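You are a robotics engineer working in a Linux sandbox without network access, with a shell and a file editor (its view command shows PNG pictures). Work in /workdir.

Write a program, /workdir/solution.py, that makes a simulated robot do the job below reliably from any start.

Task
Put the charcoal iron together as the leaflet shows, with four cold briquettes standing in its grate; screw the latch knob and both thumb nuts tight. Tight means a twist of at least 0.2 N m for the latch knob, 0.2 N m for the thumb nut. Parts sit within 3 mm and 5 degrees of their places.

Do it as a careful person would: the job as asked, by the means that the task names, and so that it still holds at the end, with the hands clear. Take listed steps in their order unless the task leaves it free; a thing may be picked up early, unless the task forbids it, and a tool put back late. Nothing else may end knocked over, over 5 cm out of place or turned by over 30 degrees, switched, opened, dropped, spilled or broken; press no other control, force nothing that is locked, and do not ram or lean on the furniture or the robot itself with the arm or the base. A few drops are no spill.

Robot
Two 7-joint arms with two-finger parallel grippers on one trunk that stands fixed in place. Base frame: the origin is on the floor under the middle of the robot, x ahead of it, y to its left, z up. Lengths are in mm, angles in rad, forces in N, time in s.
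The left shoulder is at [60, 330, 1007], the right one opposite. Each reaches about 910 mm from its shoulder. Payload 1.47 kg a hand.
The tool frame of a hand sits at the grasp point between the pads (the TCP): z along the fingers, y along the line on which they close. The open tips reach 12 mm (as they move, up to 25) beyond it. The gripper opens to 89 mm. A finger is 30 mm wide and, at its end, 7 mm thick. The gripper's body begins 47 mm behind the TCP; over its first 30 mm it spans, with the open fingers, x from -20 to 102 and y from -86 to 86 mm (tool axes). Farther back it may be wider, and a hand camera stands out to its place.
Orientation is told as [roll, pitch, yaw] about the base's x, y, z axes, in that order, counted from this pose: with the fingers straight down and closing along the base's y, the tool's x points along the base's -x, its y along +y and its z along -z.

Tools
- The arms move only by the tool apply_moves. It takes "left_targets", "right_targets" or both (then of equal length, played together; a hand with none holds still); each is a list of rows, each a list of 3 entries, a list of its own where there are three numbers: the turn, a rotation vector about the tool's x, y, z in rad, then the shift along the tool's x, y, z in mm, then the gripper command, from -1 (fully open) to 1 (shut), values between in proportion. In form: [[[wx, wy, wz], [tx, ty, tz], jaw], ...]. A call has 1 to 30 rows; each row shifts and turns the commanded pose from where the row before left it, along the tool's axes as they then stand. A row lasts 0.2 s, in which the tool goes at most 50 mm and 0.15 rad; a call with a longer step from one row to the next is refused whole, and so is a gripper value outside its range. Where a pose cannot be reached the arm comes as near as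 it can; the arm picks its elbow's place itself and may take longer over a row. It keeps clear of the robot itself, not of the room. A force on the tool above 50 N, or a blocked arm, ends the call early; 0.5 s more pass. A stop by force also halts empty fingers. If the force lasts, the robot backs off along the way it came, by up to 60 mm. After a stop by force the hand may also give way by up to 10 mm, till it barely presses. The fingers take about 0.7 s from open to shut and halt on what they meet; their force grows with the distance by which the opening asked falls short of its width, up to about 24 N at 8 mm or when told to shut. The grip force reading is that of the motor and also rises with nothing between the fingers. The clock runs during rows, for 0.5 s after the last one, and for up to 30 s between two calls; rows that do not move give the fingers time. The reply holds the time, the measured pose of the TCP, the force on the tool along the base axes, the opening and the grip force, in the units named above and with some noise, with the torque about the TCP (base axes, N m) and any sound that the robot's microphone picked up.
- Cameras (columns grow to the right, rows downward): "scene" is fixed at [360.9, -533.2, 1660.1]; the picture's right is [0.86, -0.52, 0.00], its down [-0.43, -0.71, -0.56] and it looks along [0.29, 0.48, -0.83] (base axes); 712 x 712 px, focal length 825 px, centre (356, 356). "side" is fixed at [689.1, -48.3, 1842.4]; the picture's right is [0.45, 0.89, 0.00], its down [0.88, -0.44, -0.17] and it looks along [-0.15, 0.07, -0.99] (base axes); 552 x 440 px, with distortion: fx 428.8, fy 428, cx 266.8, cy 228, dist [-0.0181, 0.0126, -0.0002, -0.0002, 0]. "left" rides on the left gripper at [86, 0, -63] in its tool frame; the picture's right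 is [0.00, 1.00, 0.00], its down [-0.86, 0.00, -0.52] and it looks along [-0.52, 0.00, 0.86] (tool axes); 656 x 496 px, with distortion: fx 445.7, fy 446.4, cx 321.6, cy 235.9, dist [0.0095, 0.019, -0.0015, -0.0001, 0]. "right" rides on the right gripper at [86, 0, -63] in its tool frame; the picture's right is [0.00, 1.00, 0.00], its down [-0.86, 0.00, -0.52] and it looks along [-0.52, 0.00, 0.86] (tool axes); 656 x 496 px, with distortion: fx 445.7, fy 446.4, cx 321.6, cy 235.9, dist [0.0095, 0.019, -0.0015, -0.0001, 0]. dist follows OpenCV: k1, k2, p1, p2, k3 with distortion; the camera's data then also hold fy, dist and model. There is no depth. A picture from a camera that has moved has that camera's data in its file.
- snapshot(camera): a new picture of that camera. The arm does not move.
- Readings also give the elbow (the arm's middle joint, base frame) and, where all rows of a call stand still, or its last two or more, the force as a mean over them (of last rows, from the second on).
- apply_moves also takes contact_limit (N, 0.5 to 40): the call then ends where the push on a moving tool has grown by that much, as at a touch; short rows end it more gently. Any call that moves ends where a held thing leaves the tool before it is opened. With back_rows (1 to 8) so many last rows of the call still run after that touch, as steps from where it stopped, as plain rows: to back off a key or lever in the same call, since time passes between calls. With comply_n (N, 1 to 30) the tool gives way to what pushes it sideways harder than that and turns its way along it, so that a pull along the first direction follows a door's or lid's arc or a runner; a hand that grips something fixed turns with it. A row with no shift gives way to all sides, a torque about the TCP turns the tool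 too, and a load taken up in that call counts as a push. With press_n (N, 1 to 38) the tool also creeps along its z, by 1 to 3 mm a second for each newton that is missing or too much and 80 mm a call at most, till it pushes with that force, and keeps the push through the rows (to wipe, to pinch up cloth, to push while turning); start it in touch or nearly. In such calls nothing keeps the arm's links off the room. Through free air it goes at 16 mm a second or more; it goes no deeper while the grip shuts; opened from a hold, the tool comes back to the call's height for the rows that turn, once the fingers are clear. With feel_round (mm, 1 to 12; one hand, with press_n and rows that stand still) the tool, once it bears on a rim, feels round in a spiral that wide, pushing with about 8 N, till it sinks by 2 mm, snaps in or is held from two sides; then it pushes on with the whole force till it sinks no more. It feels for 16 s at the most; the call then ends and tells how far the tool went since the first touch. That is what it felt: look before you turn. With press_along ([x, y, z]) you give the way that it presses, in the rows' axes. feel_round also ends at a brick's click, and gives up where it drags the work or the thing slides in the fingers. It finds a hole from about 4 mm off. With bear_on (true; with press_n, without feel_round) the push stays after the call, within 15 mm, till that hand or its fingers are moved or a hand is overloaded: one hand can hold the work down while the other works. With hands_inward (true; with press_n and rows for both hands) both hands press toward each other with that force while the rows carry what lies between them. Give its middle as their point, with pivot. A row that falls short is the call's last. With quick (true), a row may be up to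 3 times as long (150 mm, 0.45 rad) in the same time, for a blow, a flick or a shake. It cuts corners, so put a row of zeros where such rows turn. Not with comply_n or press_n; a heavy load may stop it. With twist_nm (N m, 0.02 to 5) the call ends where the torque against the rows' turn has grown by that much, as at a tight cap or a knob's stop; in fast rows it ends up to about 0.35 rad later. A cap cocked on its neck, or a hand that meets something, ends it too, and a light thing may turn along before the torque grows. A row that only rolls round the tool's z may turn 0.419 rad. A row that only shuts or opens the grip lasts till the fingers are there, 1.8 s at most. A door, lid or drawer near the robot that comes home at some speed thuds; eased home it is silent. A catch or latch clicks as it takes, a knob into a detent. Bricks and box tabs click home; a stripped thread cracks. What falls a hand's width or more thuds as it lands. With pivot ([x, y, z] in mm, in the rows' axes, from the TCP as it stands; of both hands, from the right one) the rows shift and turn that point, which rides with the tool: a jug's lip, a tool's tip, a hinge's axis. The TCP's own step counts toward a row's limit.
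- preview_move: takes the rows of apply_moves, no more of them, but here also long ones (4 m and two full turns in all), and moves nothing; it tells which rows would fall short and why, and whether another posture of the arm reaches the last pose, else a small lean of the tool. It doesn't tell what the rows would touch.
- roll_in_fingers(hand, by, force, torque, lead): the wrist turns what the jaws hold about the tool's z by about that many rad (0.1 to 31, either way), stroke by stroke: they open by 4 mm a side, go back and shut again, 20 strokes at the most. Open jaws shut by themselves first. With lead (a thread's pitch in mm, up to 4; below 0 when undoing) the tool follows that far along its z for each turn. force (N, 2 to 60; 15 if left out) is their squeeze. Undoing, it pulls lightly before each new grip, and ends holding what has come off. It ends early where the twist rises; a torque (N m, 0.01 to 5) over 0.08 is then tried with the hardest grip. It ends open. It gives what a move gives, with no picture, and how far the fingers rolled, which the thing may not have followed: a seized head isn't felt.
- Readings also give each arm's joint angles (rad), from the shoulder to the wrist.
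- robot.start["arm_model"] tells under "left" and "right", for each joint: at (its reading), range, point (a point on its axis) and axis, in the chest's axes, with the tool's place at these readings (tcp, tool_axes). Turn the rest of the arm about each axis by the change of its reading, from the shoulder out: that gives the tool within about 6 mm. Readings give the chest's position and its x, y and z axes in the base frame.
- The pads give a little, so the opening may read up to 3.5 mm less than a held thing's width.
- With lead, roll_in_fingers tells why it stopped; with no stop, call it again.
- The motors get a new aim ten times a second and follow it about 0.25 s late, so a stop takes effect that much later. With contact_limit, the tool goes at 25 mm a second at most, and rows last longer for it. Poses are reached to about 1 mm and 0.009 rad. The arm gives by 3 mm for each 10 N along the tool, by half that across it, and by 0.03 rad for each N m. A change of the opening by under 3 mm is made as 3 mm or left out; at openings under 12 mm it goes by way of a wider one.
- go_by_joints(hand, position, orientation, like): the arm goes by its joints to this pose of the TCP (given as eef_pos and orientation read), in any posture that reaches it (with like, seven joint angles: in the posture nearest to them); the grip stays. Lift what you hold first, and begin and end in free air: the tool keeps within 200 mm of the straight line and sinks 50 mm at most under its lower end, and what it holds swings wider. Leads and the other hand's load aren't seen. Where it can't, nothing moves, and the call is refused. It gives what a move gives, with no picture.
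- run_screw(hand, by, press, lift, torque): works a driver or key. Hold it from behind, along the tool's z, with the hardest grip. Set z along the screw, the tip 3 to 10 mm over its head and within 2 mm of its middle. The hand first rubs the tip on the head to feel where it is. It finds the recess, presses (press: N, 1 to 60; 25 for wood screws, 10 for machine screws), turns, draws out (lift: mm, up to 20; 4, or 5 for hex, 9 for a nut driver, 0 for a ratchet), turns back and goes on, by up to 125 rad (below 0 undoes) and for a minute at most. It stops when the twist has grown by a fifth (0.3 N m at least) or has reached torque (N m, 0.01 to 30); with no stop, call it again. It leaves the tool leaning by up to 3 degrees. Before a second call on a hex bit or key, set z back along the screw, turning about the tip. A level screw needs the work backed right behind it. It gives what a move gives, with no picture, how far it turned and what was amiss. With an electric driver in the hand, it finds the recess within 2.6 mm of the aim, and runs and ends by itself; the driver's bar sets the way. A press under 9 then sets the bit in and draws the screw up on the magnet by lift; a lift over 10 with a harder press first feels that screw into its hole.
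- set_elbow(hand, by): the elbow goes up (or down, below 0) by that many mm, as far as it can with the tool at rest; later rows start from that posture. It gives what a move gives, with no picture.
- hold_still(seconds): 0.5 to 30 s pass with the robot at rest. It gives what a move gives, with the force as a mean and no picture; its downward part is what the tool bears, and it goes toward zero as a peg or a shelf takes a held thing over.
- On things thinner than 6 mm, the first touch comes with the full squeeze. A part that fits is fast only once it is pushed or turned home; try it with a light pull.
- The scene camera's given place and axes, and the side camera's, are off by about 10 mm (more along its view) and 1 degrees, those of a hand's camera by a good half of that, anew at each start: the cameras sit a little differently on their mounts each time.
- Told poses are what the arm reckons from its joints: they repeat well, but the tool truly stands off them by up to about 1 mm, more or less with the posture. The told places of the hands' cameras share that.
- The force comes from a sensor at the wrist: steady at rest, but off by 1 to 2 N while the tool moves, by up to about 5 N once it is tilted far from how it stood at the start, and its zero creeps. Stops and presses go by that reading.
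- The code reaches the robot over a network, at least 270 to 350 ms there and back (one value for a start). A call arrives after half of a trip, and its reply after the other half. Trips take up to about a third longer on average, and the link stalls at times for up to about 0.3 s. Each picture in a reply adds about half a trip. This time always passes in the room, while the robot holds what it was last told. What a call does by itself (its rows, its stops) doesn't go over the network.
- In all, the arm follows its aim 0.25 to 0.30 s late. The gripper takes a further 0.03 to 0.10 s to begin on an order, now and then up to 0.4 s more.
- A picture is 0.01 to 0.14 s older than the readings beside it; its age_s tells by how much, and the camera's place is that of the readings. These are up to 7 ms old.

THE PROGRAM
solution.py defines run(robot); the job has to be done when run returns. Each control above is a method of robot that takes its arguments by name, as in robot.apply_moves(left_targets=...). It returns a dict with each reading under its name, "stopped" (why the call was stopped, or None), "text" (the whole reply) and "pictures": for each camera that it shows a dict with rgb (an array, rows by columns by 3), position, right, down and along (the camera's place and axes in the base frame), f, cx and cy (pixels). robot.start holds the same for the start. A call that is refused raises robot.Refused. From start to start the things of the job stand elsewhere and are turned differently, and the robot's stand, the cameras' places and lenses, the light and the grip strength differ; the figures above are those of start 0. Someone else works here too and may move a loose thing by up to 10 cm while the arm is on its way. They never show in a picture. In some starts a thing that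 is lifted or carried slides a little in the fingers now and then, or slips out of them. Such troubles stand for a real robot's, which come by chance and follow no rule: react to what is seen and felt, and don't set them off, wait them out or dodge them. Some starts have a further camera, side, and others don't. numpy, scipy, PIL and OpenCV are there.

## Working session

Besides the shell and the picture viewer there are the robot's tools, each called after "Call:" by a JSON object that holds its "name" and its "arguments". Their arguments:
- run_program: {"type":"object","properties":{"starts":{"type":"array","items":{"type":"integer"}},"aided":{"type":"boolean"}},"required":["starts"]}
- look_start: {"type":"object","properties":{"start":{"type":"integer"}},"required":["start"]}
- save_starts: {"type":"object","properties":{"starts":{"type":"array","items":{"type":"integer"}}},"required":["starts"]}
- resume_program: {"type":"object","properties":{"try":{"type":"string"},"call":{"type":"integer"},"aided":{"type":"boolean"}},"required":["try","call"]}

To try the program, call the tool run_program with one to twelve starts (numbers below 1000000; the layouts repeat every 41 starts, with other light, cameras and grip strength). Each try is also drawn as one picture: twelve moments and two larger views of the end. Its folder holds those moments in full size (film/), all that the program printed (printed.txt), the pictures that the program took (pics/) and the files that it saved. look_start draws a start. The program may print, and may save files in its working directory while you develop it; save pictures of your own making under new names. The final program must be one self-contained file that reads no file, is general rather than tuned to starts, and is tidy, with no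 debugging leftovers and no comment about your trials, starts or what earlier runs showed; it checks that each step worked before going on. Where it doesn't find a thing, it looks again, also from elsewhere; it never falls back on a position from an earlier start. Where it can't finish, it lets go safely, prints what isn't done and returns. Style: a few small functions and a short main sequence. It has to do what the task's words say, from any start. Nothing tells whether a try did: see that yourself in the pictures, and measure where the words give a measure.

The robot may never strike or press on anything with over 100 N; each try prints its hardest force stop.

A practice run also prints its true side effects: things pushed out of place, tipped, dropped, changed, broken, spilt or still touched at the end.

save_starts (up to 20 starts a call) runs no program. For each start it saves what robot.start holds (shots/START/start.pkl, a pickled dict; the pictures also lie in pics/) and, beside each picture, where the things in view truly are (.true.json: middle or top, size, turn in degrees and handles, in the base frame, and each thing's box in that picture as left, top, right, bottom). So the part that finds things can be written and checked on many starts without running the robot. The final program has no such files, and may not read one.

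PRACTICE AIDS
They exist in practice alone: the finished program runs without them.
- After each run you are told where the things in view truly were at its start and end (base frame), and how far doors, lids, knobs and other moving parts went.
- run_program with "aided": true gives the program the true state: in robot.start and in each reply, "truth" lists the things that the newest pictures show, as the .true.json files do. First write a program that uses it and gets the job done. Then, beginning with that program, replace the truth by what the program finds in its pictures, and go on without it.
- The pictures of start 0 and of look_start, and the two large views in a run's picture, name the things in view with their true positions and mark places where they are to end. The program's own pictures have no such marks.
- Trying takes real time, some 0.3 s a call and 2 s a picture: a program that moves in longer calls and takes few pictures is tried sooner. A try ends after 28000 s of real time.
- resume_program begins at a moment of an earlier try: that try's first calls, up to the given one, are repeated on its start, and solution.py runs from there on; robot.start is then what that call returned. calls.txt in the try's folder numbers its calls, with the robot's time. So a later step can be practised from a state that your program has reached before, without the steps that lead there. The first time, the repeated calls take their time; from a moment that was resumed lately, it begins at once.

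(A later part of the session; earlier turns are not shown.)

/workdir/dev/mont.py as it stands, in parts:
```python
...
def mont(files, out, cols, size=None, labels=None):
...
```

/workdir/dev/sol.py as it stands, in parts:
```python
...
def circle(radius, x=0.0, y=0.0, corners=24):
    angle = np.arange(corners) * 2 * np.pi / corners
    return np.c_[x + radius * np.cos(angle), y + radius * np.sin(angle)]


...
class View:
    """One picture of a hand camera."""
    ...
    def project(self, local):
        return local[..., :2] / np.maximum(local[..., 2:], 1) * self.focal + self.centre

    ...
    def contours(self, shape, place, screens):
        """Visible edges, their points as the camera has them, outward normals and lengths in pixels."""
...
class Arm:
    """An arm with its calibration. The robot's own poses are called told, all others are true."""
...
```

```bash
cd /workdir && cat dev/src/1_geometry.py dev/src/2_models.py
```

```text
"""Assembles the charcoal iron in the order of its leaflet.

Poses are 4 x 4 matrices in the base frame, lengths are in mm. Every part has a model made of
convex solids, which is fitted to the edges in the hand cameras' pictures and also serves to
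plan grasps and paths that touch nothing else.
"""
import itertools
from functools import lru_cache

import cv2
import numpy as np
from numpy.linalg import inv, norm
from scipy.interpolate import CubicSpline
from scipy.spatial import ConvexHull
from scipy.spatial.transform import Rotation


class Setback(Exception):
    """A step did not work and may be tried again."""


# ---------------------------------------------------------------- geometry

def pose(shift=(0, 0, 0), turn=(0, 0, 0)):
    matrix = np.eye(4)
    matrix[:3, :3] = Rotation.from_rotvec(turn).as_matrix()
    matrix[:3, 3] = shift
    return matrix


def frame(axes, origin):
    return pose(origin, Rotation.from_matrix(np.transpose(axes)).as_rotvec())


def at(x=0.0, y=0.0, z=0.0):
    return pose((x, y, z))


def spun(axis, degrees):
    return pose(turn=np.eye(3)["xyz".index(axis)] * np.radians(degrees))


def vector(matrix):
    """Shift and rotation vector of a pose."""
    return np.r_[matrix[:3, 3], Rotation.from_matrix(matrix[:3, :3]).as_rotvec()]


def moved(matrix, points):
    return points @ matrix[:3, :3].T + matrix[:3, 3]


def lean(matrix):
    """Degrees between a pose's z axis and the vertical."""
    return np.degrees(np.arccos(np.clip(matrix[2, 2], -1, 1)))


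def heading(matrix):
    return np.degrees(np.arctan2(matrix[1, 0], matrix[0, 0]))


def ramp(value, low, high):
    return np.clip((value - low) / (high - low), 0, 1)


def circle(radius, x=0.0, y=0.0, corners=24):
    angle = np.arange(corners) * 2 * np.pi / corners
    return np.c_[x + radius * np.cos(angle), y + radius * np.sin(angle)]


def prism(outline, bottom, top):
    return np.array([(x, y, z) for x, y in outline for z in (bottom, top)])


def box(x0, x1, y0, y1, z0, z1):
    return np.array(list(itertools.product((x0, x1), (y0, y1), (z0, z1))), float)


def lathe(profile, x=0.0):
    return np.array([(*point, z) for radius, z in profile for point in circle(radius, x)])


def rounded(length, width, radius):
    return np.concatenate([circle(radius, a * (length / 2 - radius), b * (width / 2 - radius))
                           for a in (1, -1) for b in (1, -1)])


def boat(stations, half_widths):
    x = np.linspace(stations[0], stations[-1], 20)
    y = CubicSpline(stations, half_widths)(x)
    return np.r_[np.c_[x, y], np.c_[x, -y]]


def skin(corners, spacing):
    """Points about that far apart on the surface of a convex solid."""
    points = []
    for triangle in corners[ConvexHull(corners).simplices]:
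        steps = int(2 * np.ptp(triangle, axis=0).max() / spacing) + 1
        a, b = np.tril_indices(steps + 1)
        points.append(np.c_[steps - a, a - b, b] / steps @ triangle)
    points = np.concatenate(points)
    return np.r_[corners, points[np.unique(np.round(points / spacing), axis=0, return_index=True)[1]]]


BRASS, DARK, BROWN, STEEL, WOOD, PAPER = range(6)
EDGE = np.dtype([("point", float, 3), ("along", float, 3), ("faces", float, (2, 3)),
                 ("length", float), ("colour", int), ("solid", int)])


class Shape:
    """Convex solids as (colour, corners), with round holes as (radius, x, y, z, facing)."""

    def __init__(self, solids, holes=(), spacing=3.0):
        hulls = [ConvexHull(corners) for _, corners in solids]
        planes = [np.unique(hull.equations.round(4), axis=0) for hull in hulls]
        self.planes = np.concatenate(planes)
        self.first = np.cumsum([0] + [len(p) for p in planes[:-1]])
        self.colours = np.array([colour for colour, _ in solids])
        self.solids = [hull.points[hull.vertices] for hull in hulls]
        self.corners = np.concatenate(self.solids)
        self.middle = (self.corners.min(0) + self.corners.max(0)) / 2
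        self.radius = norm(self.corners - self.middle, axis=1).max()
        edges = np.array([(*edge, self.colours[k], k) for k, hull in enumerate(hulls)
                          for edge in self._hull_edges(hull, spacing)], EDGE)
        rims = [((x + radius * c, y + radius * s, z), (-s, c, 0), [(0, 0, facing)] * 2, radius / 2, 0, -1)
                for radius, x, y, z, facing in holes for c, s in circle(1, corners=12)]
        self.edges = np.r_[edges[~self._seams(edges)], np.array(rims, EDGE)]

    @staticmethod
    def _hull_edges(hull, spacing):
        for face, neighbours in enumerate(hull.neighbors):
            for k, other in enumerate(neighbours):
                normals = hull.equations[[face, other], :3]
                if other > face and normals[0] @ normals[1] < 0.99999:
                    a, b = hull.points[np.delete(hull.simplices[face], k)]
                    length = norm(b - a)
                    count = max(1, round(length / spacing))
                    for i in range(count):
                        yield a + (b - a) * (i + 0.5) / count, (b - a) / length, normals, length / count

    def _seams(self, edges):
        """Which edges only mark where one solid runs on into another."""
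        across = edges["faces"][:, 0] - edges["faces"][:, 1]
        across *= 0.3 / norm(across, axis=1, keepdims=True)
        inside = edges["point"] - 0.05 * edges["faces"].sum(1)
        foreign = np.arange(len(self.first)) != edges["solid"][:, None]
        return (((self.gaps(inside + across) < 0) | (self.gaps(inside - across) < 0)) & foreign).any(1)

    def gaps(self, points):
        """How far each point lies outside each solid, below 0 when inside."""
        return np.maximum.reduceat(points @ self.planes[:, :3].T + self.planes[:, 3], self.first, 1)

    def entries(self, eye, points, swell=-0.03):
        """Where the ray from the eye (0) to each point (1) enters each solid; inf for a miss."""
        near = self.planes[:, :3] @ eye + self.planes[:, 3] - swell
        far = points @ self.planes[:, :3].T + self.planes[:, 3] - swell
        crossing = near / (near - far + 1e-12)
        enter = np.maximum.reduceat(np.where(far < near, crossing, 0), self.first, 1)
        leave = np.minimum.reduceat(np.where(far < near, 9, crossing), self.first, 1)
        return np.where(enter < leave, enter, np.inf)

    def seen_from(self, eye):
        """The edges that show from a point, and which of them are outlines."""
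        edges = self.edges
        front = np.einsum("nij,nj->ni", edges["faces"], eye - edges["point"]) > 0
        sharp = (edges["faces"][:, 0] * edges["faces"][:, 1]).sum(1) < 0.75
        outline = front[:, 0] != front[:, 1]
        shown = outline | (front[:, 0] & (sharp | (edges["solid"] < 0)))
        shown[shown] = self.entries(eye, edges["point"][shown]).min(1) > 0.997
        return edges[shown], outline[shown]

# ---------------------------------------------------------------- the parts and the hand

CAMERA = pose((86.7, -0.7, -62.8), np.radians((-24.42, -24.42, 87.53)))
BOARD_THICKNESS = 12.0
RIM, LID_THICKNESS = 70.0, 4.0
NOSE_STUD, LID_STUDS, STUD_TOP = 89.7, (-95.3, 34.7), 98.0
RINGS = (-74.0, -38.0, 34.0, 69.5)


def stud(x, radius, bottom, top):
    return lathe([(radius, bottom), (radius, top - 1), (radius - 1, top)], x)


def body_shape():
    stations = (-126.5, -50, 0, 50, 90, 123.9)
    widths = np.array((58.9, 63, 58.7, 44.2, 24.5, 1.9))
    width = CubicSpline(stations, widths)

    def wall(profile, side):
        return np.array([(x, side * (width(x) - inset), z) for x, z in profile for inset in (0, 5.55)])

    def block(*ends):
        return np.array([(x, side * width(x), z) for x in ends for side in (1, -1) for z in (8, RIM)])

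    teeth = -99.5 + 16 * np.arange(11)
    profiles = [[(x - 8, 8), (x + 8, 8), (x - 8, 61), (x + 8, 61), (x - 2.25, RIM), (x + 2.25, RIM)] for x in teeth]
    profiles += [[(-114.1, 8), (-114.1, RIM), (-107.5, 8), (-107.5, 61)],
                 [(68.5, 8), (68.5, 61), (74.25, RIM), (90, RIM), (90, 8)], [(90, 8), (90, RIM), (106.5, 8), (106.5, RIM)]]
    brass = [prism(boat((-127.4, *stations[1:-1], 124.8), widths + 0.9), 0, 8), block(-126.5, -114.1),
             block(106.5, 123.9), stud(NOSE_STUD, 4, 8, 85), stud(-118.5, 2.5, RIM, 83)]
    return Shape([(BRASS, solid) for solid in brass + [wall(p, side) for p in profiles for side in (1, -1)]])


def lid_shape():
    plate = prism(boat((-127.3, -50, 0, 50, 90, 127.5), (60, 63.8, 59.7, 46.2, 27.1, 1)), 0, LID_THICKNESS)
    solids = [(BRASS, plate), (BRASS, lathe([(9, 4), (9, 9.7)], -30)), (BRASS, lathe([(12, 9.7), (12, 19.9)], -30))]
    for x in LID_STUDS:
        solids += [(BRASS, lathe([(8, 4), (8, 16)], x)), (STEEL, stud(x, 4, 16, STUD_TOP))]
    return Shape(solids, [(5.1, NOSE_STUD, 0, LID_THICKNESS, 1), (3.8, -117.4, 0, LID_THICKNESS, 1)])


def grate_shape():
    plate = prism(boat((-93.4, -30, 20, 60, 93.5), (53.6, 55.8, 51.4, 40, 24.5)), 3.5, 8)
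    solids = [plate, box(-14, 9.4, -5.9, 5.9, 8, 45.6)] + [lathe([(17, 8), (17, 13)], x) for x in RINGS]
    vents = [(4.7, -80.2 + 19 * k, side * (36 if k < 7 else 31), 8, 1) for k in range(8) for side in (1, -1)]
    return Shape([(DARK, solid) for solid in solids], vents + [(15.6, x, 0, 13, 1) for x in RINGS])


def bar_shape(colour, length, width, corner, height):
    return Shape([(colour, prism(rounded(length, width, corner), 0, height))],
                 [(4.7, x, 0, z, facing) for x in (-65, 65) for z, facing in ((0, -1), (height, 1))])


def turned_shape(sections, bore, *ends):
    return Shape([(colour, lathe(profile)) for colour, profile in sections],
                 [(bore, 0, 0, z, 1 if z else -1) for z in ends], spacing=2.5)


SHAPES = {
    "board": Shape([(WOOD, box(-430, 430, -160, 160, -BOARD_THICKNESS, 0))], spacing=8),
    "leaflet": Shape([(PAPER, moved(spun("x", -26), box(-210, 210, 0, 2, 0, 297)))], spacing=8),
    "body": body_shape(),
    "lid": lid_shape(),
    "grate": grate_shape(),
    "shield": bar_shape(STEEL, 160, 50, 18, 3),
    "handle": bar_shape(BROWN, 164, 28, 12, 22),
    "briquette": turned_shape([(DARK, [(12.5, 0), (14, 1.5), (14, 38.5), (12.5, 40)])], 3.7, 0, 40),
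    "knob": turned_shape([(BRASS, [(8.9, 0), (8.9, 12), (4.5, 18)]),
                          (BROWN, [(4.5, 18), (14, 21.5), (14, 33), (5.5, 37)])], 4.2, 0),
    "pillar": turned_shape([(BRASS, [(9.9, 0), (9.9, 4.7), (7.8, 7.5)]), (BRASS, [(7.8, 37.5), (9.9, 40.3), (9.9, 45)]),
                            (BRASS, [(7.8, 7.5), (9.3, 15), (10, 22.5), (9.3, 30), (7.8, 37.5)])], 4.4, 0, 45),
    "nut": turned_shape([(BRASS, [(13, 0), (13.7, 0.8), (13.7, 13.2), (13, 14)])], 4.2, 0, 14),
}


def tip(width):
    """How far the finger tips reach beyond the TCP."""
    return np.sqrt(55 ** 2 - (width / 2 - 8.5) ** 2) - 29.7


def finger_solids(width):
    out, back = 55 - 0.15 * width, -63 - 0.16 * width
    linkage = [(x, y, z) for x in (-12, 12) for y, z in ((3, -37), (18, -37), (out, back), (out, -85), (0, -85))]
    solids = [box(-15.5, 15.5, 0, 7.5, -40, 0), box(-8, 8, 0, 14, -45, -12), np.array(linkage)]
    return [(solid + (0, width / 2, tip(width))) * (1, side, 1) for solid in solids for side in (1, -1)]


@lru_cache(None)
def fingers(width):
    return Shape([(DARK, solid) for solid in finger_solids(width)], spacing=50)


@lru_cache(None)
def hand_points(width):
    """Points all over the hand, its camera and the wrist, in the tool frame."""
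    palm = np.r_[box(-24, 24, -50, 50, -50, -45), box(-37, 37, -50, 50, -150, -145)]
    camera = np.r_[moved(CAMERA, box(-13, 13, -9, 17, -30, -4)), box(30, 40, -10, 10, -128, -116)]
    solids = finger_solids(width) + [camera, box(-59, -30, -25, 25, -118, -81), palm, lathe([(42, -270), (42, -150)])]
    spacings = [3.5] * 4 + [6] * 4 + [8, 20]
    return np.concatenate([skin(*pair) for pair in zip(solids, spacings)]).astype(np.float32)


class Thing:
    """A part, or another thing on the table, and where it is taken to be."""

    def __init__(self, kind, place):
        self.kind, self.shape, self.pose = kind, SHAPES[kind], place
        self.mounted = False
        self._drawn = None, None

    def middle(self):
        return moved(self.pose, self.shape.middle)

    def tops(self):
        """The cells of a room that the thing covers, and its height in each."""
        if self._drawn[0] is not self.pose:
            cells = Room.cells(moved(self.pose, self.shape.corners))
            window = tuple(slice(axis.min(), axis.max() + 2) for axis in cells)
            x, y = np.mgrid[window]
            ground = moved(inv(self.pose), np.c_[x.ravel(), y.ravel(), 0 * x.ravel()] + Room.CORNER)
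            eye = moved(inv(self.pose), self.middle() * (1, 1, 0) + (0, 0, 1e6))
            depths = [self.shape.entries(eye, part, 0).min(1) for part in np.array_split(ground, 20)]
            self._drawn = self.pose, (window, 1e6 * (1 - np.concatenate(depths).reshape(x.shape)))
        return self._drawn[1]


class Room:
    """How high the table and the things on it stand, millimetre by millimetre."""
    CORNER, SIZE = np.array([0, -900, 0]), (1300, 1800)

    def __init__(self, table, things):
        self.heights = {0: np.full(self.SIZE, table, np.float32)}
        for thing in things:
            window, tops = thing.tops()
            self.heights[0][window] = np.maximum(self.heights[0][window], tops[:self.SIZE[0] - window[0].start])

    @classmethod
    def cells(cls, points):
        return tuple(np.clip((points[..., k] - (cls.CORNER[k] - 0.5)).astype(np.int32), 0, cls.SIZE[k] - 2) for k in (0, 1))

    def height(self, points, margin=0):
        """The greatest height within a margin of each point."""
        if margin not in self.heights:
            disc = cv2.getStructuringElement(cv2.MORPH_ELLIPSE, (5, 5))
            self.heights[margin] = cv2.dilate(self.heights[0], disc, iterations=margin // 2)
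        return self.heights[margin][self.cells(points)]

    def gaps(self, poses, points, margin):
        """For each pose, how far its points could sink before one comes within the margin of something."""
        gaps = []
        for some in np.array_split(np.asarray(poses, np.float32).reshape(-1, 4, 4), np.size(poses) // 3200 + 1):
            placed = points.astype(np.float32) @ some[:, :3, :3].transpose(0, 2, 1) + some[:, None, :3, 3]
            gaps.append((placed[..., 2] - self.height(placed, margin)).min(1))
        return np.concatenate(gaps)
```

```bash
cd /workdir && cat dev/src/3_vision.py dev/src/5_arm.py dev/build.py solution.py
```

```text
# ---------------------------------------------------------------- fitting models to pictures

def colour_maps(rgb):
    """Contrast channels, and how much each pixel looks like each material."""
    smooth = cv2.GaussianBlur(rgb.astype(np.float32), (0, 0), 0.9)
    red, green, blue = np.log(smooth + 14).transpose(2, 0, 1)
    redness, yellowness = red - green, green - blue
    dimness = np.percentile(green, 80) - green
    glare = ramp(smooth[..., 1], 232, 246) * ramp(redness, 0.06, 0.03)
    brass = np.maximum(ramp(yellowness - 0.9 * redness, 0.25, 0.4), 0.8 * glare)
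    dark = ramp(dimness, 0.55, 0.9) * ramp(yellowness, 0.36, 0.22)
    brown = ramp(redness - 0.55 * yellowness, 0.06, 0.13) * ramp(redness, 0.13, 0.2)
    steel = ramp(yellowness, 0.14, 0.07) * ramp(redness, -0.08, -0.04) * (1 - dark)
    wood = ramp(yellowness, 0.17, 0.24) * (1 - brass) * (1 - brown) * (1 - dark)
    paper = ramp(dimness, 0.35, 0.1) * ramp(yellowness, 0.27, 0.2) * ramp(redness, 0.0, 0.03)
    contrast = np.dstack([(smooth.mean(2) / 255) ** 0.7, 1.5 * redness, 0.7 * yellowness])
    return contrast.astype(np.float32), np.stack([brass, dark, brown, steel, wood, paper]).astype(np.float32)


def sample(image, pixels):
    pixels = pixels.astype(np.float32)
    return cv2.remap(image, pixels[..., 0], pixels[..., 1], cv2.INTER_LINEAR, borderMode=cv2.BORDER_REPLICATE)


class View:
    """One picture of a hand camera."""

    def __init__(self, arm, picture):
        self.arm, self.joints, self.width = arm, arm.joints, arm.width
        self.focal = np.array([picture["f"], picture.get("fy", picture["f"])])
        self.centre = np.array([picture["cx"], picture["cy"]])
        lens = np.c_[np.r_[np.diag(self.focal), [[0, 0]]], [*self.centre, 1]]
        rgb = cv2.undistort(picture["rgb"], lens, np.array(picture.get("dist", np.zeros(5)), float))
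        self.size = np.array(rgb.shape[1::-1])
        self.contrast, self.materials = colour_maps(rgb)
        self.told = frame([picture["right"], picture["down"], picture["along"]], picture["position"])
        self.update()

    def update(self):
        """Works the arm's present calibration into the poses of tool and camera."""
        self.tool = self.arm.correction(self.joints) @ self.told @ inv(CAMERA)
        self.pose = self.tool @ self.arm.camera()

    def project(self, local):
        return local[..., :2] / np.maximum(local[..., 2:], 1) * self.focal + self.centre

    def shows(self, points, screens):
        """Which points lie in the picture, clear of the fingers and of (shape, pose) screens."""
        local = moved(inv(self.pose), points)
        pixels = self.project(local)
        shown = (local[:, 2] > 45) & (pixels > 9).all(1) & (pixels < self.size - 9).all(1)
        for shape, place in screens:
            back = inv(place)
            eye, rest = moved(back, self.pose[:3, 3]), moved(back, points[shown])
            ray = (rest - eye) / norm(rest - eye, axis=1, keepdims=True)
            close = norm(np.cross(ray, shape.middle - eye), axis=1) < shape.radius + 2
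            entries = shape.entries(eye, rest[close], 0.7).min(1)
            shown[np.flatnonzero(shown)[close]] = (1 - entries) * norm(rest[close] - eye, axis=1) < 2.5
        return shown

    def contours(self, shape, place, screens):
        """Visible edges, their points as the camera has them, outward normals and lengths in pixels."""
        local = inv(self.pose) @ place
        edges, outline = shape.seen_from(inv(local)[:3, 3])
        shown = self.shows(moved(place, edges["point"]), screens)
        edges, outline = edges[shown], outline[shown]
        points = moved(local, edges["point"])
        pixels = self.project(points)
        along = self.project(points + 0.1 * edges["along"] @ local[:3, :3].T) - pixels
        outward = self.project(points + 0.1 * edges["faces"].sum(1) @ local[:3, :3].T) - pixels
        scale = norm(along, axis=1) + 1e-9
        normals = np.c_[-along[:, 1], along[:, 0]] / scale[:, None]
        normals *= np.where((normals * outward).sum(1) < 0, -1, 1)[:, None]
        return np.where(outline, edges["colour"], -1), points, normals, 10 * scale * edges["length"]

    def responses(self, colours, pixels, normals, reach):
        """How much the picture looks like each edge at each pixel step along its normal."""
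        lines = pixels[:, None] + normals[:, None] * np.arange(-reach - 3, reach + 4)[:, None]
        profile = sample(self.contrast, lines)
        strength = norm(profile[:, 4:-2] - profile[:, 2:-4], axis=2)
        fitting = np.full_like(strength, 0.55)
        for colour in set(colours) - {-1}:
            inside = sample(self.materials[colour], lines[colours == colour])
            fitting[colours == colour] = (0.3 + 0.7 * inside[:, :-6]) * (1 - 0.6 * inside[:, 6:])
        return strength, fitting

    def match(self, shape, place, screens, reach):
        """For each visible edge: its point, normal, offset to the edge found, weight and length."""
        colours, points, normals, lengths = self.contours(shape, place, screens)
        if not len(points):
            return points, normals, lengths, lengths, lengths
        strength, fitting = self.responses(colours, self.project(points), normals, reach + 1)
        before, here, after = strength[:, :-2], strength[:, 1:-1], strength[:, 2:]
        steps = np.arange(-reach, reach + 1)
        merit = (here >= np.maximum(before, after)) * here / (here + 0.08) * fitting[:, 1:-1]
        best = np.arange(len(points)), (merit * np.exp(-0.5 * (steps / reach) ** 2)).argmax(1)
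        bend = np.minimum(before[best] + after[best] - 2 * here[best], -1e-6)
        offsets = steps[best[1]] + np.clip(0.5 * (before[best] - after[best]) / bend, -0.5, 0.5)
        weights = ramp(here[best], 0.015, 0.06) * (merit[best] > 0) * ramp(fitting[:, 1:-1][best], 0, 0.6)
        return points, normals, offsets, weights, np.minimum(lengths, 12)

    def equations(self, shape, place, screens, reach):
        """Normal equations of the edge offsets for a small move of the shape in the camera's frame."""
        points, normals, offsets, weights, lengths = self.match(shape, place, screens, reach)
        outward = (normals * (self.project(points) - self.centre)).sum(1)
        slope = np.c_[normals * self.focal, -outward] / points[:, 2:]
        rows = np.c_[slope, np.cross(points, slope)]
        weights = weights * lengths / 25 / (1 + (offsets / (0.3 * reach)) ** 2) * min(1, 4 / reach)
        return rows.T @ (rows * weights[:, None]), rows.T @ (weights * offsets)


def adjoint(matrix):
    """Carries a small move, as shift and turn, out of a pose's own frame."""
    turn = matrix[:3, :3]
    return np.block([[turn, np.cross(matrix[:3, 3], turn.T).T], [np.zeros((3, 3)), turn]])

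# ---------------------------------------------------------------- the arms

FULL_WIDTH = 88.8
DOWNWARD = spun("y", 180)
STILL = [0, 0, 0]


def hand_pose(yaw, tilt=0.0):
    """The tool turned about the vertical, then tilted so that its camera rises."""
    return spun("z", yaw) @ DOWNWARD @ spun("y", tilt)


class Arm:
    """An arm with its calibration. The robot's own poses are called told, all others are true."""

    def __init__(self, robot, name):
        self.robot, self.name = robot, name
        model = robot.start["arm_model"][name]
        chest = frame(robot.start["chest axes"], robot.start["chest position"])
        self.pivots, self.axes = moved(chest, np.array(model["point"])), np.array(model["axis"]) @ chest[:3, :3].T
        self.axes /= norm(self.axes, axis=1, keepdims=True)
        self.zero, self.zero_tool = np.array(model["at"]), chest @ frame(model["tool_axes"], model["tcp"])
        self.low, self.high = np.array(model["range"]).T
        self.side = np.sign(self.pivots[0, 1])
        self.calibration = np.zeros(12)
        self.load, self.grasp = None, None
        self.read(robot.start)
        self.aim, self.opening = self.told, self.width

    def chain(self, joints):
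        """For rows of joint angles: the tool's pose, and each joint's pivot and axis."""
        joints = np.atleast_2d(joints)
        link, pivots, axes = np.tile(np.eye(4), (len(joints), 1, 1)), [], []
        for angle, pivot, axis in zip((joints - self.zero).T[..., None, None], self.pivots, self.axes):
            pivots.append(link[:, :3, :3] @ pivot + link[:, :3, 3])
            axes.append(link[:, :3, :3] @ axis)
            cross = np.cross(np.eye(3), axis)
            link[:, :3, :3] = link[:, :3, :3] @ (np.eye(3) + np.sin(angle) * cross + (1 - np.cos(angle)) * cross @ cross)
            link[:, :3, 3] = pivots[-1] - link[:, :3, :3] @ pivot
        return link @ self.zero_tool, np.stack(pivots, 1), np.stack(axes, 1)

    def correction(self, joints):
        """What makes a told pose true, given the calibrated offsets of the first six joints."""
        told, true = self.chain([joints, joints + np.r_[self.calibration[6:], 0]])[0]
        return true @ inv(told)

    def camera(self):
        return CAMERA @ pose(self.calibration[:3], self.calibration[3:6])

    def solve(self, targets, joints, rounds=14):
        """Joint angles for the targets near the given ones, and how awkward they are (inf: out of reach)."""
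        joints = np.array(np.broadcast_to(joints, (len(targets), 7)))
        for remaining in range(rounds, 0, -1):
            tools, pivots, axes = self.chain(joints)
            turns = Rotation.from_matrix(targets[:, :3, :3] @ tools[:, :3, :3].transpose(0, 2, 1)).as_rotvec()
            error = np.c_[(targets - tools)[:, :3, 3] / 300, turns][..., None]
            columns = np.concatenate([np.cross(axes, tools[:, None, :3, 3] - pivots) / 300, axes], 2)
            rows = columns.transpose(0, 2, 1)
            cramped = np.maximum(self.low + 0.45 - joints, 0) - np.maximum(joints - self.high + 0.45, 0)
            step = (cramped - 0.2 * joints * (0, 0, 1, 0, 1, 0, 0))[..., None] * (remaining > 5)
            step = (step + columns @ np.linalg.solve(rows @ columns + 1e-3 * np.eye(6), error - rows @ step))[..., 0]
            joints += step / np.maximum(1, np.abs(step).max(1, keepdims=True) / 0.6)
            joints = np.clip(joints, self.low + 0.12, self.high - 0.12)
        twist = np.abs(joints[:, [2, 4]])
        cost = twist.sum(1) + 4 * ramp(joints[:, 3], 1.0, 0.55) + 2 * ramp(np.abs(joints[:, 6]), 2.4, 3)
        fine = (300 * norm(error, axis=(1, 2)) < 1.5) & (joints[:, 3] > 0.55) & (twist < 1.3).all(1)
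        return joints, np.where(fine, cost, np.inf)

    def postures(self, targets, room):
        """The easiest posture for each target that keeps the forearm off the room, and its cost."""
        away = targets[:, :3, 3] - 245 * targets[:, :3, 2] - self.pivots[0]
        seeds = np.tile([0, 0.2, 0, 1.7, 0, 1.3, 0], (3, len(targets), 1))
        seeds[..., 0] = np.arctan2(away[:, 1], away[:, 0]) * self.axes[0, 2]
        seeds[..., 6] = [[-2], [0], [2]]
        joints, cost = self.solve(np.tile(targets, (3, 1, 1)), seeds.reshape(-1, 7), 22)
        pivots = self.chain(joints)[1]
        forearm = np.linspace(pivots[:, 3], pivots[:, 4], 8)
        cost[(forearm[..., 2] - room.height(forearm, 50)).min(0) < 70] = np.inf
        best = cost.reshape(3, -1).argmin(0) * len(targets) + np.arange(len(targets))
        return joints[best], cost[best]

    def read(self, reply):
        turn = Rotation.from_euler("xyz", reply[f"{self.name}_orientation"]).as_rotvec()
        self.told = pose(reply[f"{self.name}_eef_pos"], turn) @ DOWNWARD
        self.joints, self.width = np.array(reply[f"{self.name}_joint angles"]), reply[f"{self.name}_width"]
        self.force, self.torque = np.array(reply[f"{self.name}_ft_force"]), np.array(reply[f"{self.name}_torque"])

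    def tool(self):
        return self.correction(self.joints) @ self.told

    def aimed(self):
        return self.correction(self.joints) @ self.aim

    def finish(self, reply, aim):
        """Takes in a reply. Tells whether the call ran to its end and reached its aim."""
        self.read(reply)
        arrived = not reply["stopped"] and norm(vector(inv(aim) @ self.told) * (1, 1, 1, 100, 100, 100)) < 5
        self.aim = aim if arrived else self.told
        return arrived

    def play(self, steps, **options):
        """Runs rows given as (step of the tool, opening)."""
        for first in range(0, len(steps), 30):
            aim, rows = self.aim, []
            for step, self.opening in steps[first:first + 30]:
                aim, change = aim @ step, vector(step)
                rows.append([change[3:].tolist(), change[:3].tolist(), max(-1.0, 1 - 2 * self.opening / FULL_WIDTH)])
            if not self.finish(self.robot.apply_moves(**{f"{self.name}_targets": rows}, **options), aim):
                return False
        return True

    def steps_to(self, target, stride=30):
        told = inv(self.correction(self.solve(target[None], self.joints, 4)[0][0])) @ target
        change = vector(inv(self.aim) @ told)
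        turn = 0.4 if norm(change[3:5]) < 1e-3 and norm(change[:3]) < 1e-3 else 0.14
        count = int(max(norm(change[:3]) / stride, norm(change[3:]) / turn)) + 1
        way = [pose(*np.split(change * k / count, 2)) for k in range(count + 1)]
        return [(inv(a) @ b, self.opening) for a, b in zip(way, way[1:])]

    def move(self, target, stride=30, **options):
        return self.play(self.steps_to(target, stride), **options)

    def rise(self, height):
        return self.move(at(z=height) @ self.aimed())

    def grip(self, width):
        self.play([(np.eye(4), width)] * 2)

    def outline(self):
        """Points on the hand and on what it holds, in the tool frame."""
        points = hand_points(round(max(self.width, self.opening)))
        return np.r_[points, moved(inv(self.grasp), self.load.shape.edges["point"])] if self.load else points

    def raised(self, joints, height):
        """A posture that much higher, drawn in toward the shoulder as far as the reach demands."""
        tool = self.chain(joints)[0][0]
        inward = (self.pivots[0] - tool[:3, 3]) * (1, 1, 0)
        targets = [pose(inward / norm(inward) * pull + (0, 0, height)) @ tool for pull in (0, 25, 50, 90, 140)]
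        found, cost = self.solve(np.array(targets), joints)
        return found[cost.argmin()] if np.isfinite(cost.min()) else joints

    def travel(self, target, joints, room):
        """Goes by the joints to a pose, as low as the things on the way allow."""
        for height in (0, 40, 90, 160, 240):
            corners = [self.raised(end, height) for end in (self.joints, joints) if height]
            way = [self.joints, *corners, joints]
            tools = self.chain(np.concatenate([np.linspace(a, b, 25) for a, b in zip(way, way[1:])]))[0]
            gaps = room.gaps(tools, self.outline(), 20)
            if gaps.min() >= min(15, gaps[0] - 2, gaps[-1] - 2):
                for corner in corners:
                    self.swing(corner)
                return self.swing(joints, inv(self.correction(joints)) @ target)
        raise Setback(f"the {self.name} arm has no free way")

    def swing(self, joints, told=None, longest=2.0):
        """Follows the straight line in joint space, in pieces that the robot accepts."""
        if np.abs(joints - self.joints).max() > longest:
            self.swing((joints + self.joints) / 2, None, longest)
            return self.swing(joints, told, longest)
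        told = self.chain(joints)[0][0] if told is None else told
        angles = Rotation.from_matrix((told @ DOWNWARD)[:3, :3]).as_euler("xyz")
        try:
            reply = self.robot.go_by_joints(hand=self.name, position=told[:3, 3].tolist(),
                                            orientation=angles.tolist(), like=joints.tolist())
        except self.robot.Refused as refusal:
            span = np.abs(joints - self.joints).max()
            if span < 0.3:
                raise Setback(f"the {self.name} arm was refused a move: {refusal}") from None
            return self.swing(joints, told, 0.8 * span)
        if not self.finish(reply, told):
            raise Setback(f"the {self.name} arm did not arrive: {reply['stopped']}")

    def snap(self):
        self.read(self.robot.hold_still(seconds=0.5))
        return View(self, self.robot.snapshot(camera=self.name)["pictures"][self.name])

    def viewpoint(self, point, yaw, tilt, distance, room):
        """The free and reachable way to look at a point that comes nearest to the one asked for."""
        changes = list(itertools.product((0, 20, -20, 45, -45, 80, -80, 130, -130), (0, 15, -15, 30), (0, 50, 100)))
        cameras = [hand_pose(yaw + turn, tilt + tip_up) @ CAMERA for turn, tip_up, _ in changes]
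        for camera, (_, _, further) in zip(cameras, changes):
            camera[:3, 3] = point - (distance + further) * camera[:3, 2]
        tools = np.array(cameras) @ inv(CAMERA)
        joints, cost = self.postures(tools, room)
        cost += np.abs(changes) @ (1 / 25, 1 / 15, 1 / 40) + np.where(room.gaps(tools, self.outline(), 20) < 20, np.inf, 0)
        return cost.min(), tools[cost.argmin()], joints[cost.argmin()]


import glob
src=''.join(open(f).read() for f in sorted(glob.glob('/workdir/dev/src/*.py')))
open('/workdir/dev/sol.py','w').write(src.rstrip()+'\n')
import sys,pickle,json; sys.path.insert(0,'/workdir/dev')
from sol import *
def run(robot):
    T=robot.start['truth'];T=T if isinstance(T,list) else T['things']
    B=np.array([t for t in T if t['name']=='iron parts board'][0]['centre'],float)
    arms=[Arm(robot,n) for n in('left','right')];pics=[]
    snap0=robot.snapshot
    def snap(camera):
        r=snap0(camera=camera);a=[a for a in arms if a.name==camera][0];p=dict(r['pictures'][camera]);p['rgb']=cv2.imencode('.png',p['rgb'])[1]
        pics.append(dict(pic=p,name=camera,joints=a.joints,width=a.width,truth=r['truth']));return r
    robot.snapshot=snap
    room=Room(740,[]);room.heights[0][:]=860;room.heights[0][int(B[0])+215:]=1010
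    for a in arms:
        a.grip(FULL_WIDTH)
    rest={a.name:(at(300,480*a.side,1090)@hand_pose(-a.side*90)) for a in arms}
    def park(a):
        q,c=a.postures(rest[a.name][None],room);a.travel(rest[a.name],q[0],room)
    park(arms[1])
    for a in arms:
        s=a.side
        for k,(x,y,yaw,tilt,d) in enumerate([(0,280,270,31,470),(-110,400,250,31,320),(100,400,200,31,320),(130,220,180,40,300),(-110,220,150,31,310),(0,350,100,15,330),(130,80,110,35,300),(0,0,90,5,290),(-130,50,130,31,300),(0,0,180,55,280),(0,0,230,31,250),(0,130,280,10,320),(290,110,180,55,430)]):
            P=B+(x,s*y,90*(x>200)) if k else np.array([480,s*250,752.])
            c,tool,q=a.viewpoint(P,s*yaw,tilt,d,room)
            if np.isfinite(c):
                try: a.travel(tool,q,room);a.snap()
                except Setback as e: print(e)
            if c>2.5: print(a.name,k,c)
        park(a)
    pickle.dump(dict(pics=pics,start={k:v for k,v in robot.start.items() if k!='pictures'}),open('survey.pkl','wb'))
```

```bash
cd /workdir && cat dev/mont.py dev/truth.py && cat dev/ex.py | head -120 && python3 - <<'E'
import pickle,cv2,sys
sys.path.insert(0,'dev')
from mont import mont
d=pickle.load(open('runs/018_start1/survey.pkl','rb'))
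print(d['start'].keys()); print(len(d['pics']))
print(d['start']['truth'])
ims=[cv2.imdecode(p['pic']['rgb'],1) for p in d['pics']]
mont(ims,'/tmp/m.png',6,(328,248),[p['name'][0]+str(i) for i,p in enumerate(d['pics'])])
E
```

```text
import sys, numpy as np
from PIL import Image, ImageDraw
def mont(files, out, cols, size=None, labels=None):
    ims=[Image.open(f).convert('RGB') if isinstance(f,str) else Image.fromarray(f) for f in files]
    if size: ims=[i.resize((size,int(size*i.height/i.width)),Image.LANCZOS) for i in ims]
    w=max(i.width for i in ims);h=max(i.height for i in ims)
    rows=(len(ims)+cols-1)//cols
    M=Image.new('RGB',(w*cols,h*rows))
    d=ImageDraw.Draw(M)
    for k,i in enumerate(ims):
        M.paste(i,((k%cols)*w,(k//cols)*h))
        t=labels[k] if labels else (files[k] if isinstance(files[k],str) else str(k))
        d.text(((k%cols)*w+3,(k//cols)*h+3),str(t)[-40:],fill=(255,0,0))
    M.save(out)
if __name__=='__main__':
    mont(sys.argv[4:],sys.argv[1],int(sys.argv[2]),int(sys.argv[3]) or None)
import json,glob,sys
def things(s):
    out=[]
    for f in sorted(glob.glob(f'/workdir/shots/{s}/pics/*.true.json')):
        for t in json.load(open(f))['things']:
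            if 'yaw' in t and not any(o['name']==t['name'] and o['centre']==t['centre'] for o in out): out.append(t)
    return out
ab={'fire grate':'G','charcoal briquette':'B','iron lid':'L','heat shield':'S','handle pillar':'P','wooden handle':'H','latch knob':'K','thumb nut':'N','charcoal iron':'I','iron parts board':'D','iron leaflet':'F'}
if __name__=='__main__':
    for s in sys.argv[1:]:
        T=sorted(things(s),key=lambda t:'DILSHGBPKNF'.find(ab.get(t['name'],'?')))
        D=T[0]['centre']
        print(s,D,' '.join(f"{ab.get(t['name'],t['name'])}({t['centre'][0]-D[0]:.0f},{t['centre'][1]-D[1]:.0f},{t['centre'][2]-D[2]:.0f}{'|%d'%t['yaw'] if (t['tilt'] or ab[t['name']] in 'DILSHGF') else ''}{'' if not t['tilt'] else '/T%d'%t['tilt']})" for t in T))
import time,pickle,sys
sys.path.insert(0,'/workdir/dev')
from base import *
from numpy.linalg import inv,norm
def P(R=np.eye(3),p=(0,0,0)):
    M=np.eye(4);M[:3,:3]=R;M[:3,3]=p;return M
def at(x=0,y=0,z=0): return P(p=(x,y,z))
def sp(a,d): return P(Rot.from_euler(a,d,degrees=True).as_matrix())
def tip(w): return np.sqrt(55**2-(w/2-8.5)**2)-29.7
def G(yaw,tilt,p,depth):
    "tool pose such that the point depth along tool z is at p"
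    return P(ori(yaw,tilt),p)@at(z=-depth)
class B2(Bot):
    def __init__(s,robot):
        super().__init__(robot);s.cmd={h:s.T(h) for h in s.jaw}
        for h in s.jaw: s.jaw[h]=1 if s.r[h+'_width']<60 and s.r[h+'_gripper_force']>10 else max(-1,1-2*s.r[h+'_width']/88.8)
    def T(s,h): return P(*pose(s.r,h))
    def mv(s,h,M=None,w=None,step=45,still=0,**k):
        C=s.cmd[h];M=C if M is None else M
        if w is not None: s.jaw[h]=float(np.clip(1-2*w/88.8,-1,1))
        rr=rows(C[:3,:3],C[:3,3],M[:3,:3],M[:3,3],s.jaw[h],step)+[[[0,0,0],[0,0,0],s.jaw[h]]]*still
        for i in range(0,len(rr),30):
            s.r=s.rb.apply_moves(**{h+'_targets':rr[i:i+30]},**k)
            if s.r['stopped']: break
        s.cmd[h]=s.T(h) if s.r['stopped'] or 'press_n' in k or norm(s.T(h)[:3,3]-M[:3,3])>4 else M
        return s.r
    def up(s,h,z):
        M=s.cmd[h].copy()
        if M[2,3]<z: M[2,3]=z;s.mv(h,M)
    def to(s,h,M,safe=1000):
        s.up(h,safe);A=M.copy();A[2,3]=max(safe,M[2,3])
        assert s.jump(h,A[:3,:3],A[:3,3]);s.cmd[h]=s.T(h);s.mv(h,M)
    def pick(s,h,M,w,name,back=45):
        s.mv(h,w=w);s.to(h,M@at(z=-back));s.snap(h,name+' pre');s.mv(h,M,contact_limit=6);s.show(h,name+' down')
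        s.mv(h,w=0,still=2);s.show(h,name+' shut');s.mv(h,at(z=40)@M);s.r=s.rb.hold_still(seconds=.5);s.show(h,name+' lifted');s.snap(h,name+' held')
    def put(s,h,M,w,name,over=25,feel=5,out=None,limit=4):
        s.to(h,at(z=over)@M);s.r=s.rb.hold_still(seconds=.5);s.snap(h,name+' over')
        s.mv(h,at(z=-4)@M,step=4,contact_limit=limit);s.show(h,name+' touch');d=s.T(h)[:3,3]-M[:3,3];print('   off',d)
        if d[2]>3 and feel:
            s.mv(h,still=4,press_n=10,feel_round=feel,press_along=(s.T(h)[:3,:3].T@[0,0,-1]).tolist());s.show(h,name+' felt');s.txt();d=s.T(h)[:3,3]-M[:3,3];print('   off',d)
            if d[2]>3:
                s.mv(h,at(z=-d[2]-4)@s.cmd[h],step=4,contact_limit=limit+2);s.show(h,name+' touch2');print('   off',s.T(h)[:3,3]-M[:3,3])
        s.snap(h,name+' in')
        if w:
            s.mv(h,w=w,still=1);s.mv(h,s.cmd[h]@at(z=-50));s.snap(h,name+' after')
    def txt(s):
        print('   |',' / '.join(l for l in s.r['text'].split('\n') if not any(l.startswith(k) for k in('left_','right_','chest','time'))))
    def joints(s,h,q,n=0):
        R,p,_,_=s.ch[h].fk(q)
        try: s.r=s.rb.go_by_joints(hand=h,position=p[0].tolist(),orientation=Rot.from_matrix(R[0]@DOWN).as_euler('xyz').tolist(),like=q.tolist())
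        except s.rb.Refused:
            if n>2: raise
            s.joints(h,(q+s.r[h+'_joint angles'])/2,n+1);s.joints(h,q,n+1)
    def jump(s,h,R,p):
        q=s.solve(h,R,np.array(p,float))
        if q is None: print('no ik',p);return False
        s.joints(h,q);return True
def tr(b,name):
    T=b.pics[-1]['truth']
    for t in T if isinstance(T,list) else T['things']:
        if t['name']==name: print('   T',{k:v for k,v in t.items() if k not in('box','size','name')})
dict_keys(['stopped', 'text', 'time', 'left_eef_pos', 'left_orientation', 'left_ft_force', 'left_torque', 'left_width', 'left_gripper_force', 'left_joint angles', 'left_elbow', 'right_eef_pos', 'right_orientation', 'right_ft_force', 'right_torque', 'right_width', 'right_gripper_force', 'right_joint angles', 'right_elbow', 'chest position', 'chest axes', 'truth', 'arm_model'])
26
[{'name': 'fire grate', 'centre': [611.0, 235.0, 775.0], 'size': [187.0, 111.0, 46.0], 'yaw': 23.0, 'tilt': 0, 'foot_top_z': [752.0, 798.0]}, {'name': 'charcoal briquette', 'centre': [705.0, 78.0, 754.0], 'size': [28.0, 28.0, 40.0], 'yaw': -89.0, 'tilt': 90, 'foot_top_z': [736.0, 771.0]}, {'name': 'charcoal briquette', 'centre': [360.0, 24.0, 772.0], 'size': [28.0, 28.0, 40.0], 'yaw': 130.0, 'tilt': 0, 'foot_top_z': [752.0, 792.0]}, {'name': 'charcoal briquette', 'centre': [531.0, 100.0, 772.0], 'size': [28.0, 28.0, 40.0], 'yaw': 29.0, 'tilt': 0, 'foot_top_z': [752.0, 792.0]}, {'name': 'charcoal briquette', 'centre': [356.0, 162.0, 772.0], 'size': [28.0, 28.0, 40.0], 'yaw': 141.0, 'tilt': 0, 'foot_top_z': [752.0, 792.0]}, {'name': 'iron lid', 'centre': [402.0, -506.0, 801.0], 'size': [255.0, 129.0, 98.0], 'yaw': -95.0, 'tilt': 0, 'foot_top_z': [752.0, 850.0]}, {'name': 'heat shield', 'centre': [555.0, -440.0, 762.0], 'size': [160.0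, 50.0, 3.0], 'yaw': -90.0, 'tilt': 0, 'foot_top_z': [761.0, 764.0]}, {'name': 'handle pillar', 'centre': [321.0, -163.0, 750.0], 'size': [20.0, 20.0, 45.0], 'yaw': 91.0, 'tilt': 90, 'foot_top_z': [737.0, 762.0]}, {'name': 'handle pillar', 'centre': [652.0, 5.0, 774.0], 'size': [20.0, 20.0, 45.0], 'yaw': 172.0, 'tilt': 0, 'foot_top_z': [752.0, 797.0]}, {'name': 'wooden handle', 'centre': [630.0, -440.0, 763.0], 'size': [164.0, 28.0, 22.0], 'yaw': -90.0, 'tilt': 0, 'foot_top_z': [752.0, 774.0]}, {'name': 'latch knob', 'centre': [620.0, -231.0, 766.0], 'size': [28.0, 28.0, 37.0], 'yaw': -21.0, 'tilt': 90, 'foot_top_z': [752.0, 780.0]}, {'name': 'thumb nut', 'centre': [320.0, -333.0, 747.0], 'size': [28.0, 28.0, 14.0], 'yaw': -62.0, 'tilt': 0, 'foot_top_z': [740.0, 754.0]}, {'name': 'thumb nut', 'centre': [561.0, -320.0, 759.0], 'size': [28.0, 28.0, 14.0], 'yaw': -28.0, 'tilt': 0, 'foot_top_z': [752.0, 766.0]}, {'name': 'charcoal iron', 'centre': [515.0, -148.0, 794.0], 'size': [255.0, 129.0, 85.0], 'yaw': -90.0, 'tilt': 0, 'foot_top_z': [752.0, 837.0]}, {'name': 'teal t-shirt', 'centre': [789.0, -508.0, 769.0], 'corners': [[697.0, -515.0, 774.0], [816.0, -607.0, 744.0], [891.0, -475.0, 744.0], [771.0, -432.0, 787.0]], 'top_z': 837.0, 'own_corners': [[844.0, -492.0, 741.0], [831.0, -555.0, 741.0], [797.0, -608.0, 742.0], [744.0, -492.0, 741.0]], 'lies_open': 0.21, 'neck': [794.0, -562.0, 767.0]}, {'name': 'iron parts board', 'centre': [510.0, -150.0, 752.0], 'size': [860.0, 320.0, 24.0], 'yaw': -90.0, 'tilt': 0, 'foot_top_z': [740.0, 764.0]}]Traceback (most recent call last):
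  File "<stdin>", line 8, in <module>
  File "/workdir/dev/mont.py", line 5, in mont
    if size: ims=[i.resize((size,int(size*i.height/i.width)),Image.LANCZOS) for i in ims]
                                     ~~~~~~~~~~~~~^~~~~~~~
TypeError: unsupported operand type(s) for /: 'tuple' and 'int'
```

```bash
cd /workdir && cat > dev/data.py <<'E'
"offline survey data"
import pickle,cv2,sys,glob,numpy as np
sys.path.insert(0,'/workdir/dev')
from sol import *
class R:
    class Refused(Exception): pass
SETS={int(f.split('start')[1].split('/')[0]):f for f in sorted(glob.glob('/workdir/runs/01[78]_start*/survey.pkl'))}
KIND={'fire grate':'grate','charcoal briquette':'briquette','iron lid':'lid','heat shield':'shield','handle pillar':'pillar','wooden handle':'handle','latch knob':'knob','thumb nut':'nut','charcoal iron':'body','iron parts board':'board','iron leaflet':'leaflet'}
def load(s):
    d=pickle.load(open(SETS[s],'rb'));r=R();r.start=d['start']
    arms={n:Arm(r,n) for n in('left','right')};views=[]
    for p in d['pics']:
        a=arms[p['name']];a.joints,a.width=p['joints'],p['width'];pic=dict(p['pic']);pic['rgb']=cv2.imdecode(pic['rgb'],1)
        v=View(a,pic);v.rgb=cv2.undistort(pic['rgb'],np.c_[np.r_[np.diag(v.focal),[[0,0]]],[*v.centre,1]],np.array(pic['dist'],float));v.truth=p['truth'];views.append(v)
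    T=[]
    for tr in [v.truth for v in views[::-1]]+[d['start']['truth']]:
        for t in (tr if isinstance(tr,list) else tr['things']):
            if t['name'] in KIND and not any(o['name']==t['name'] and norm(np.subtract(o['centre'],t['centre']))<15 for o in T): T.append(t)
    for t in T: t['kind']=KIND[t['name']]
    return arms,views,T
def draw(v,things,scale=1,img=None,col=(255,0,255)):
    im=cv2.resize(v.rgb if img is None else img,None,fx=scale,fy=scale,interpolation=cv2.INTER_CUBIC)
    for t in things:
        c,p,n,l=v.contours(t.shape,t.pose,[])
        for q in v.project(p): cv2.circle(im,tuple(np.round(((q+.5)*scale-.5)*16).astype(int).tolist()),int(8*max(1,scale/2)),col,-1,cv2.LINE_AA,4)
    return im
E
python3 dev/build.py; python3 - <<'E'
import sys
sys.path.insert(0,'dev')
from mont import mont
from data import *
arms,views,T=load(1)
mont([v.rgb for v in views],'/tmp/m.png',6,328,[v.arm.name[0]+str(i) for i,v in enumerate(views)])
E
```

```text
(no output)
```

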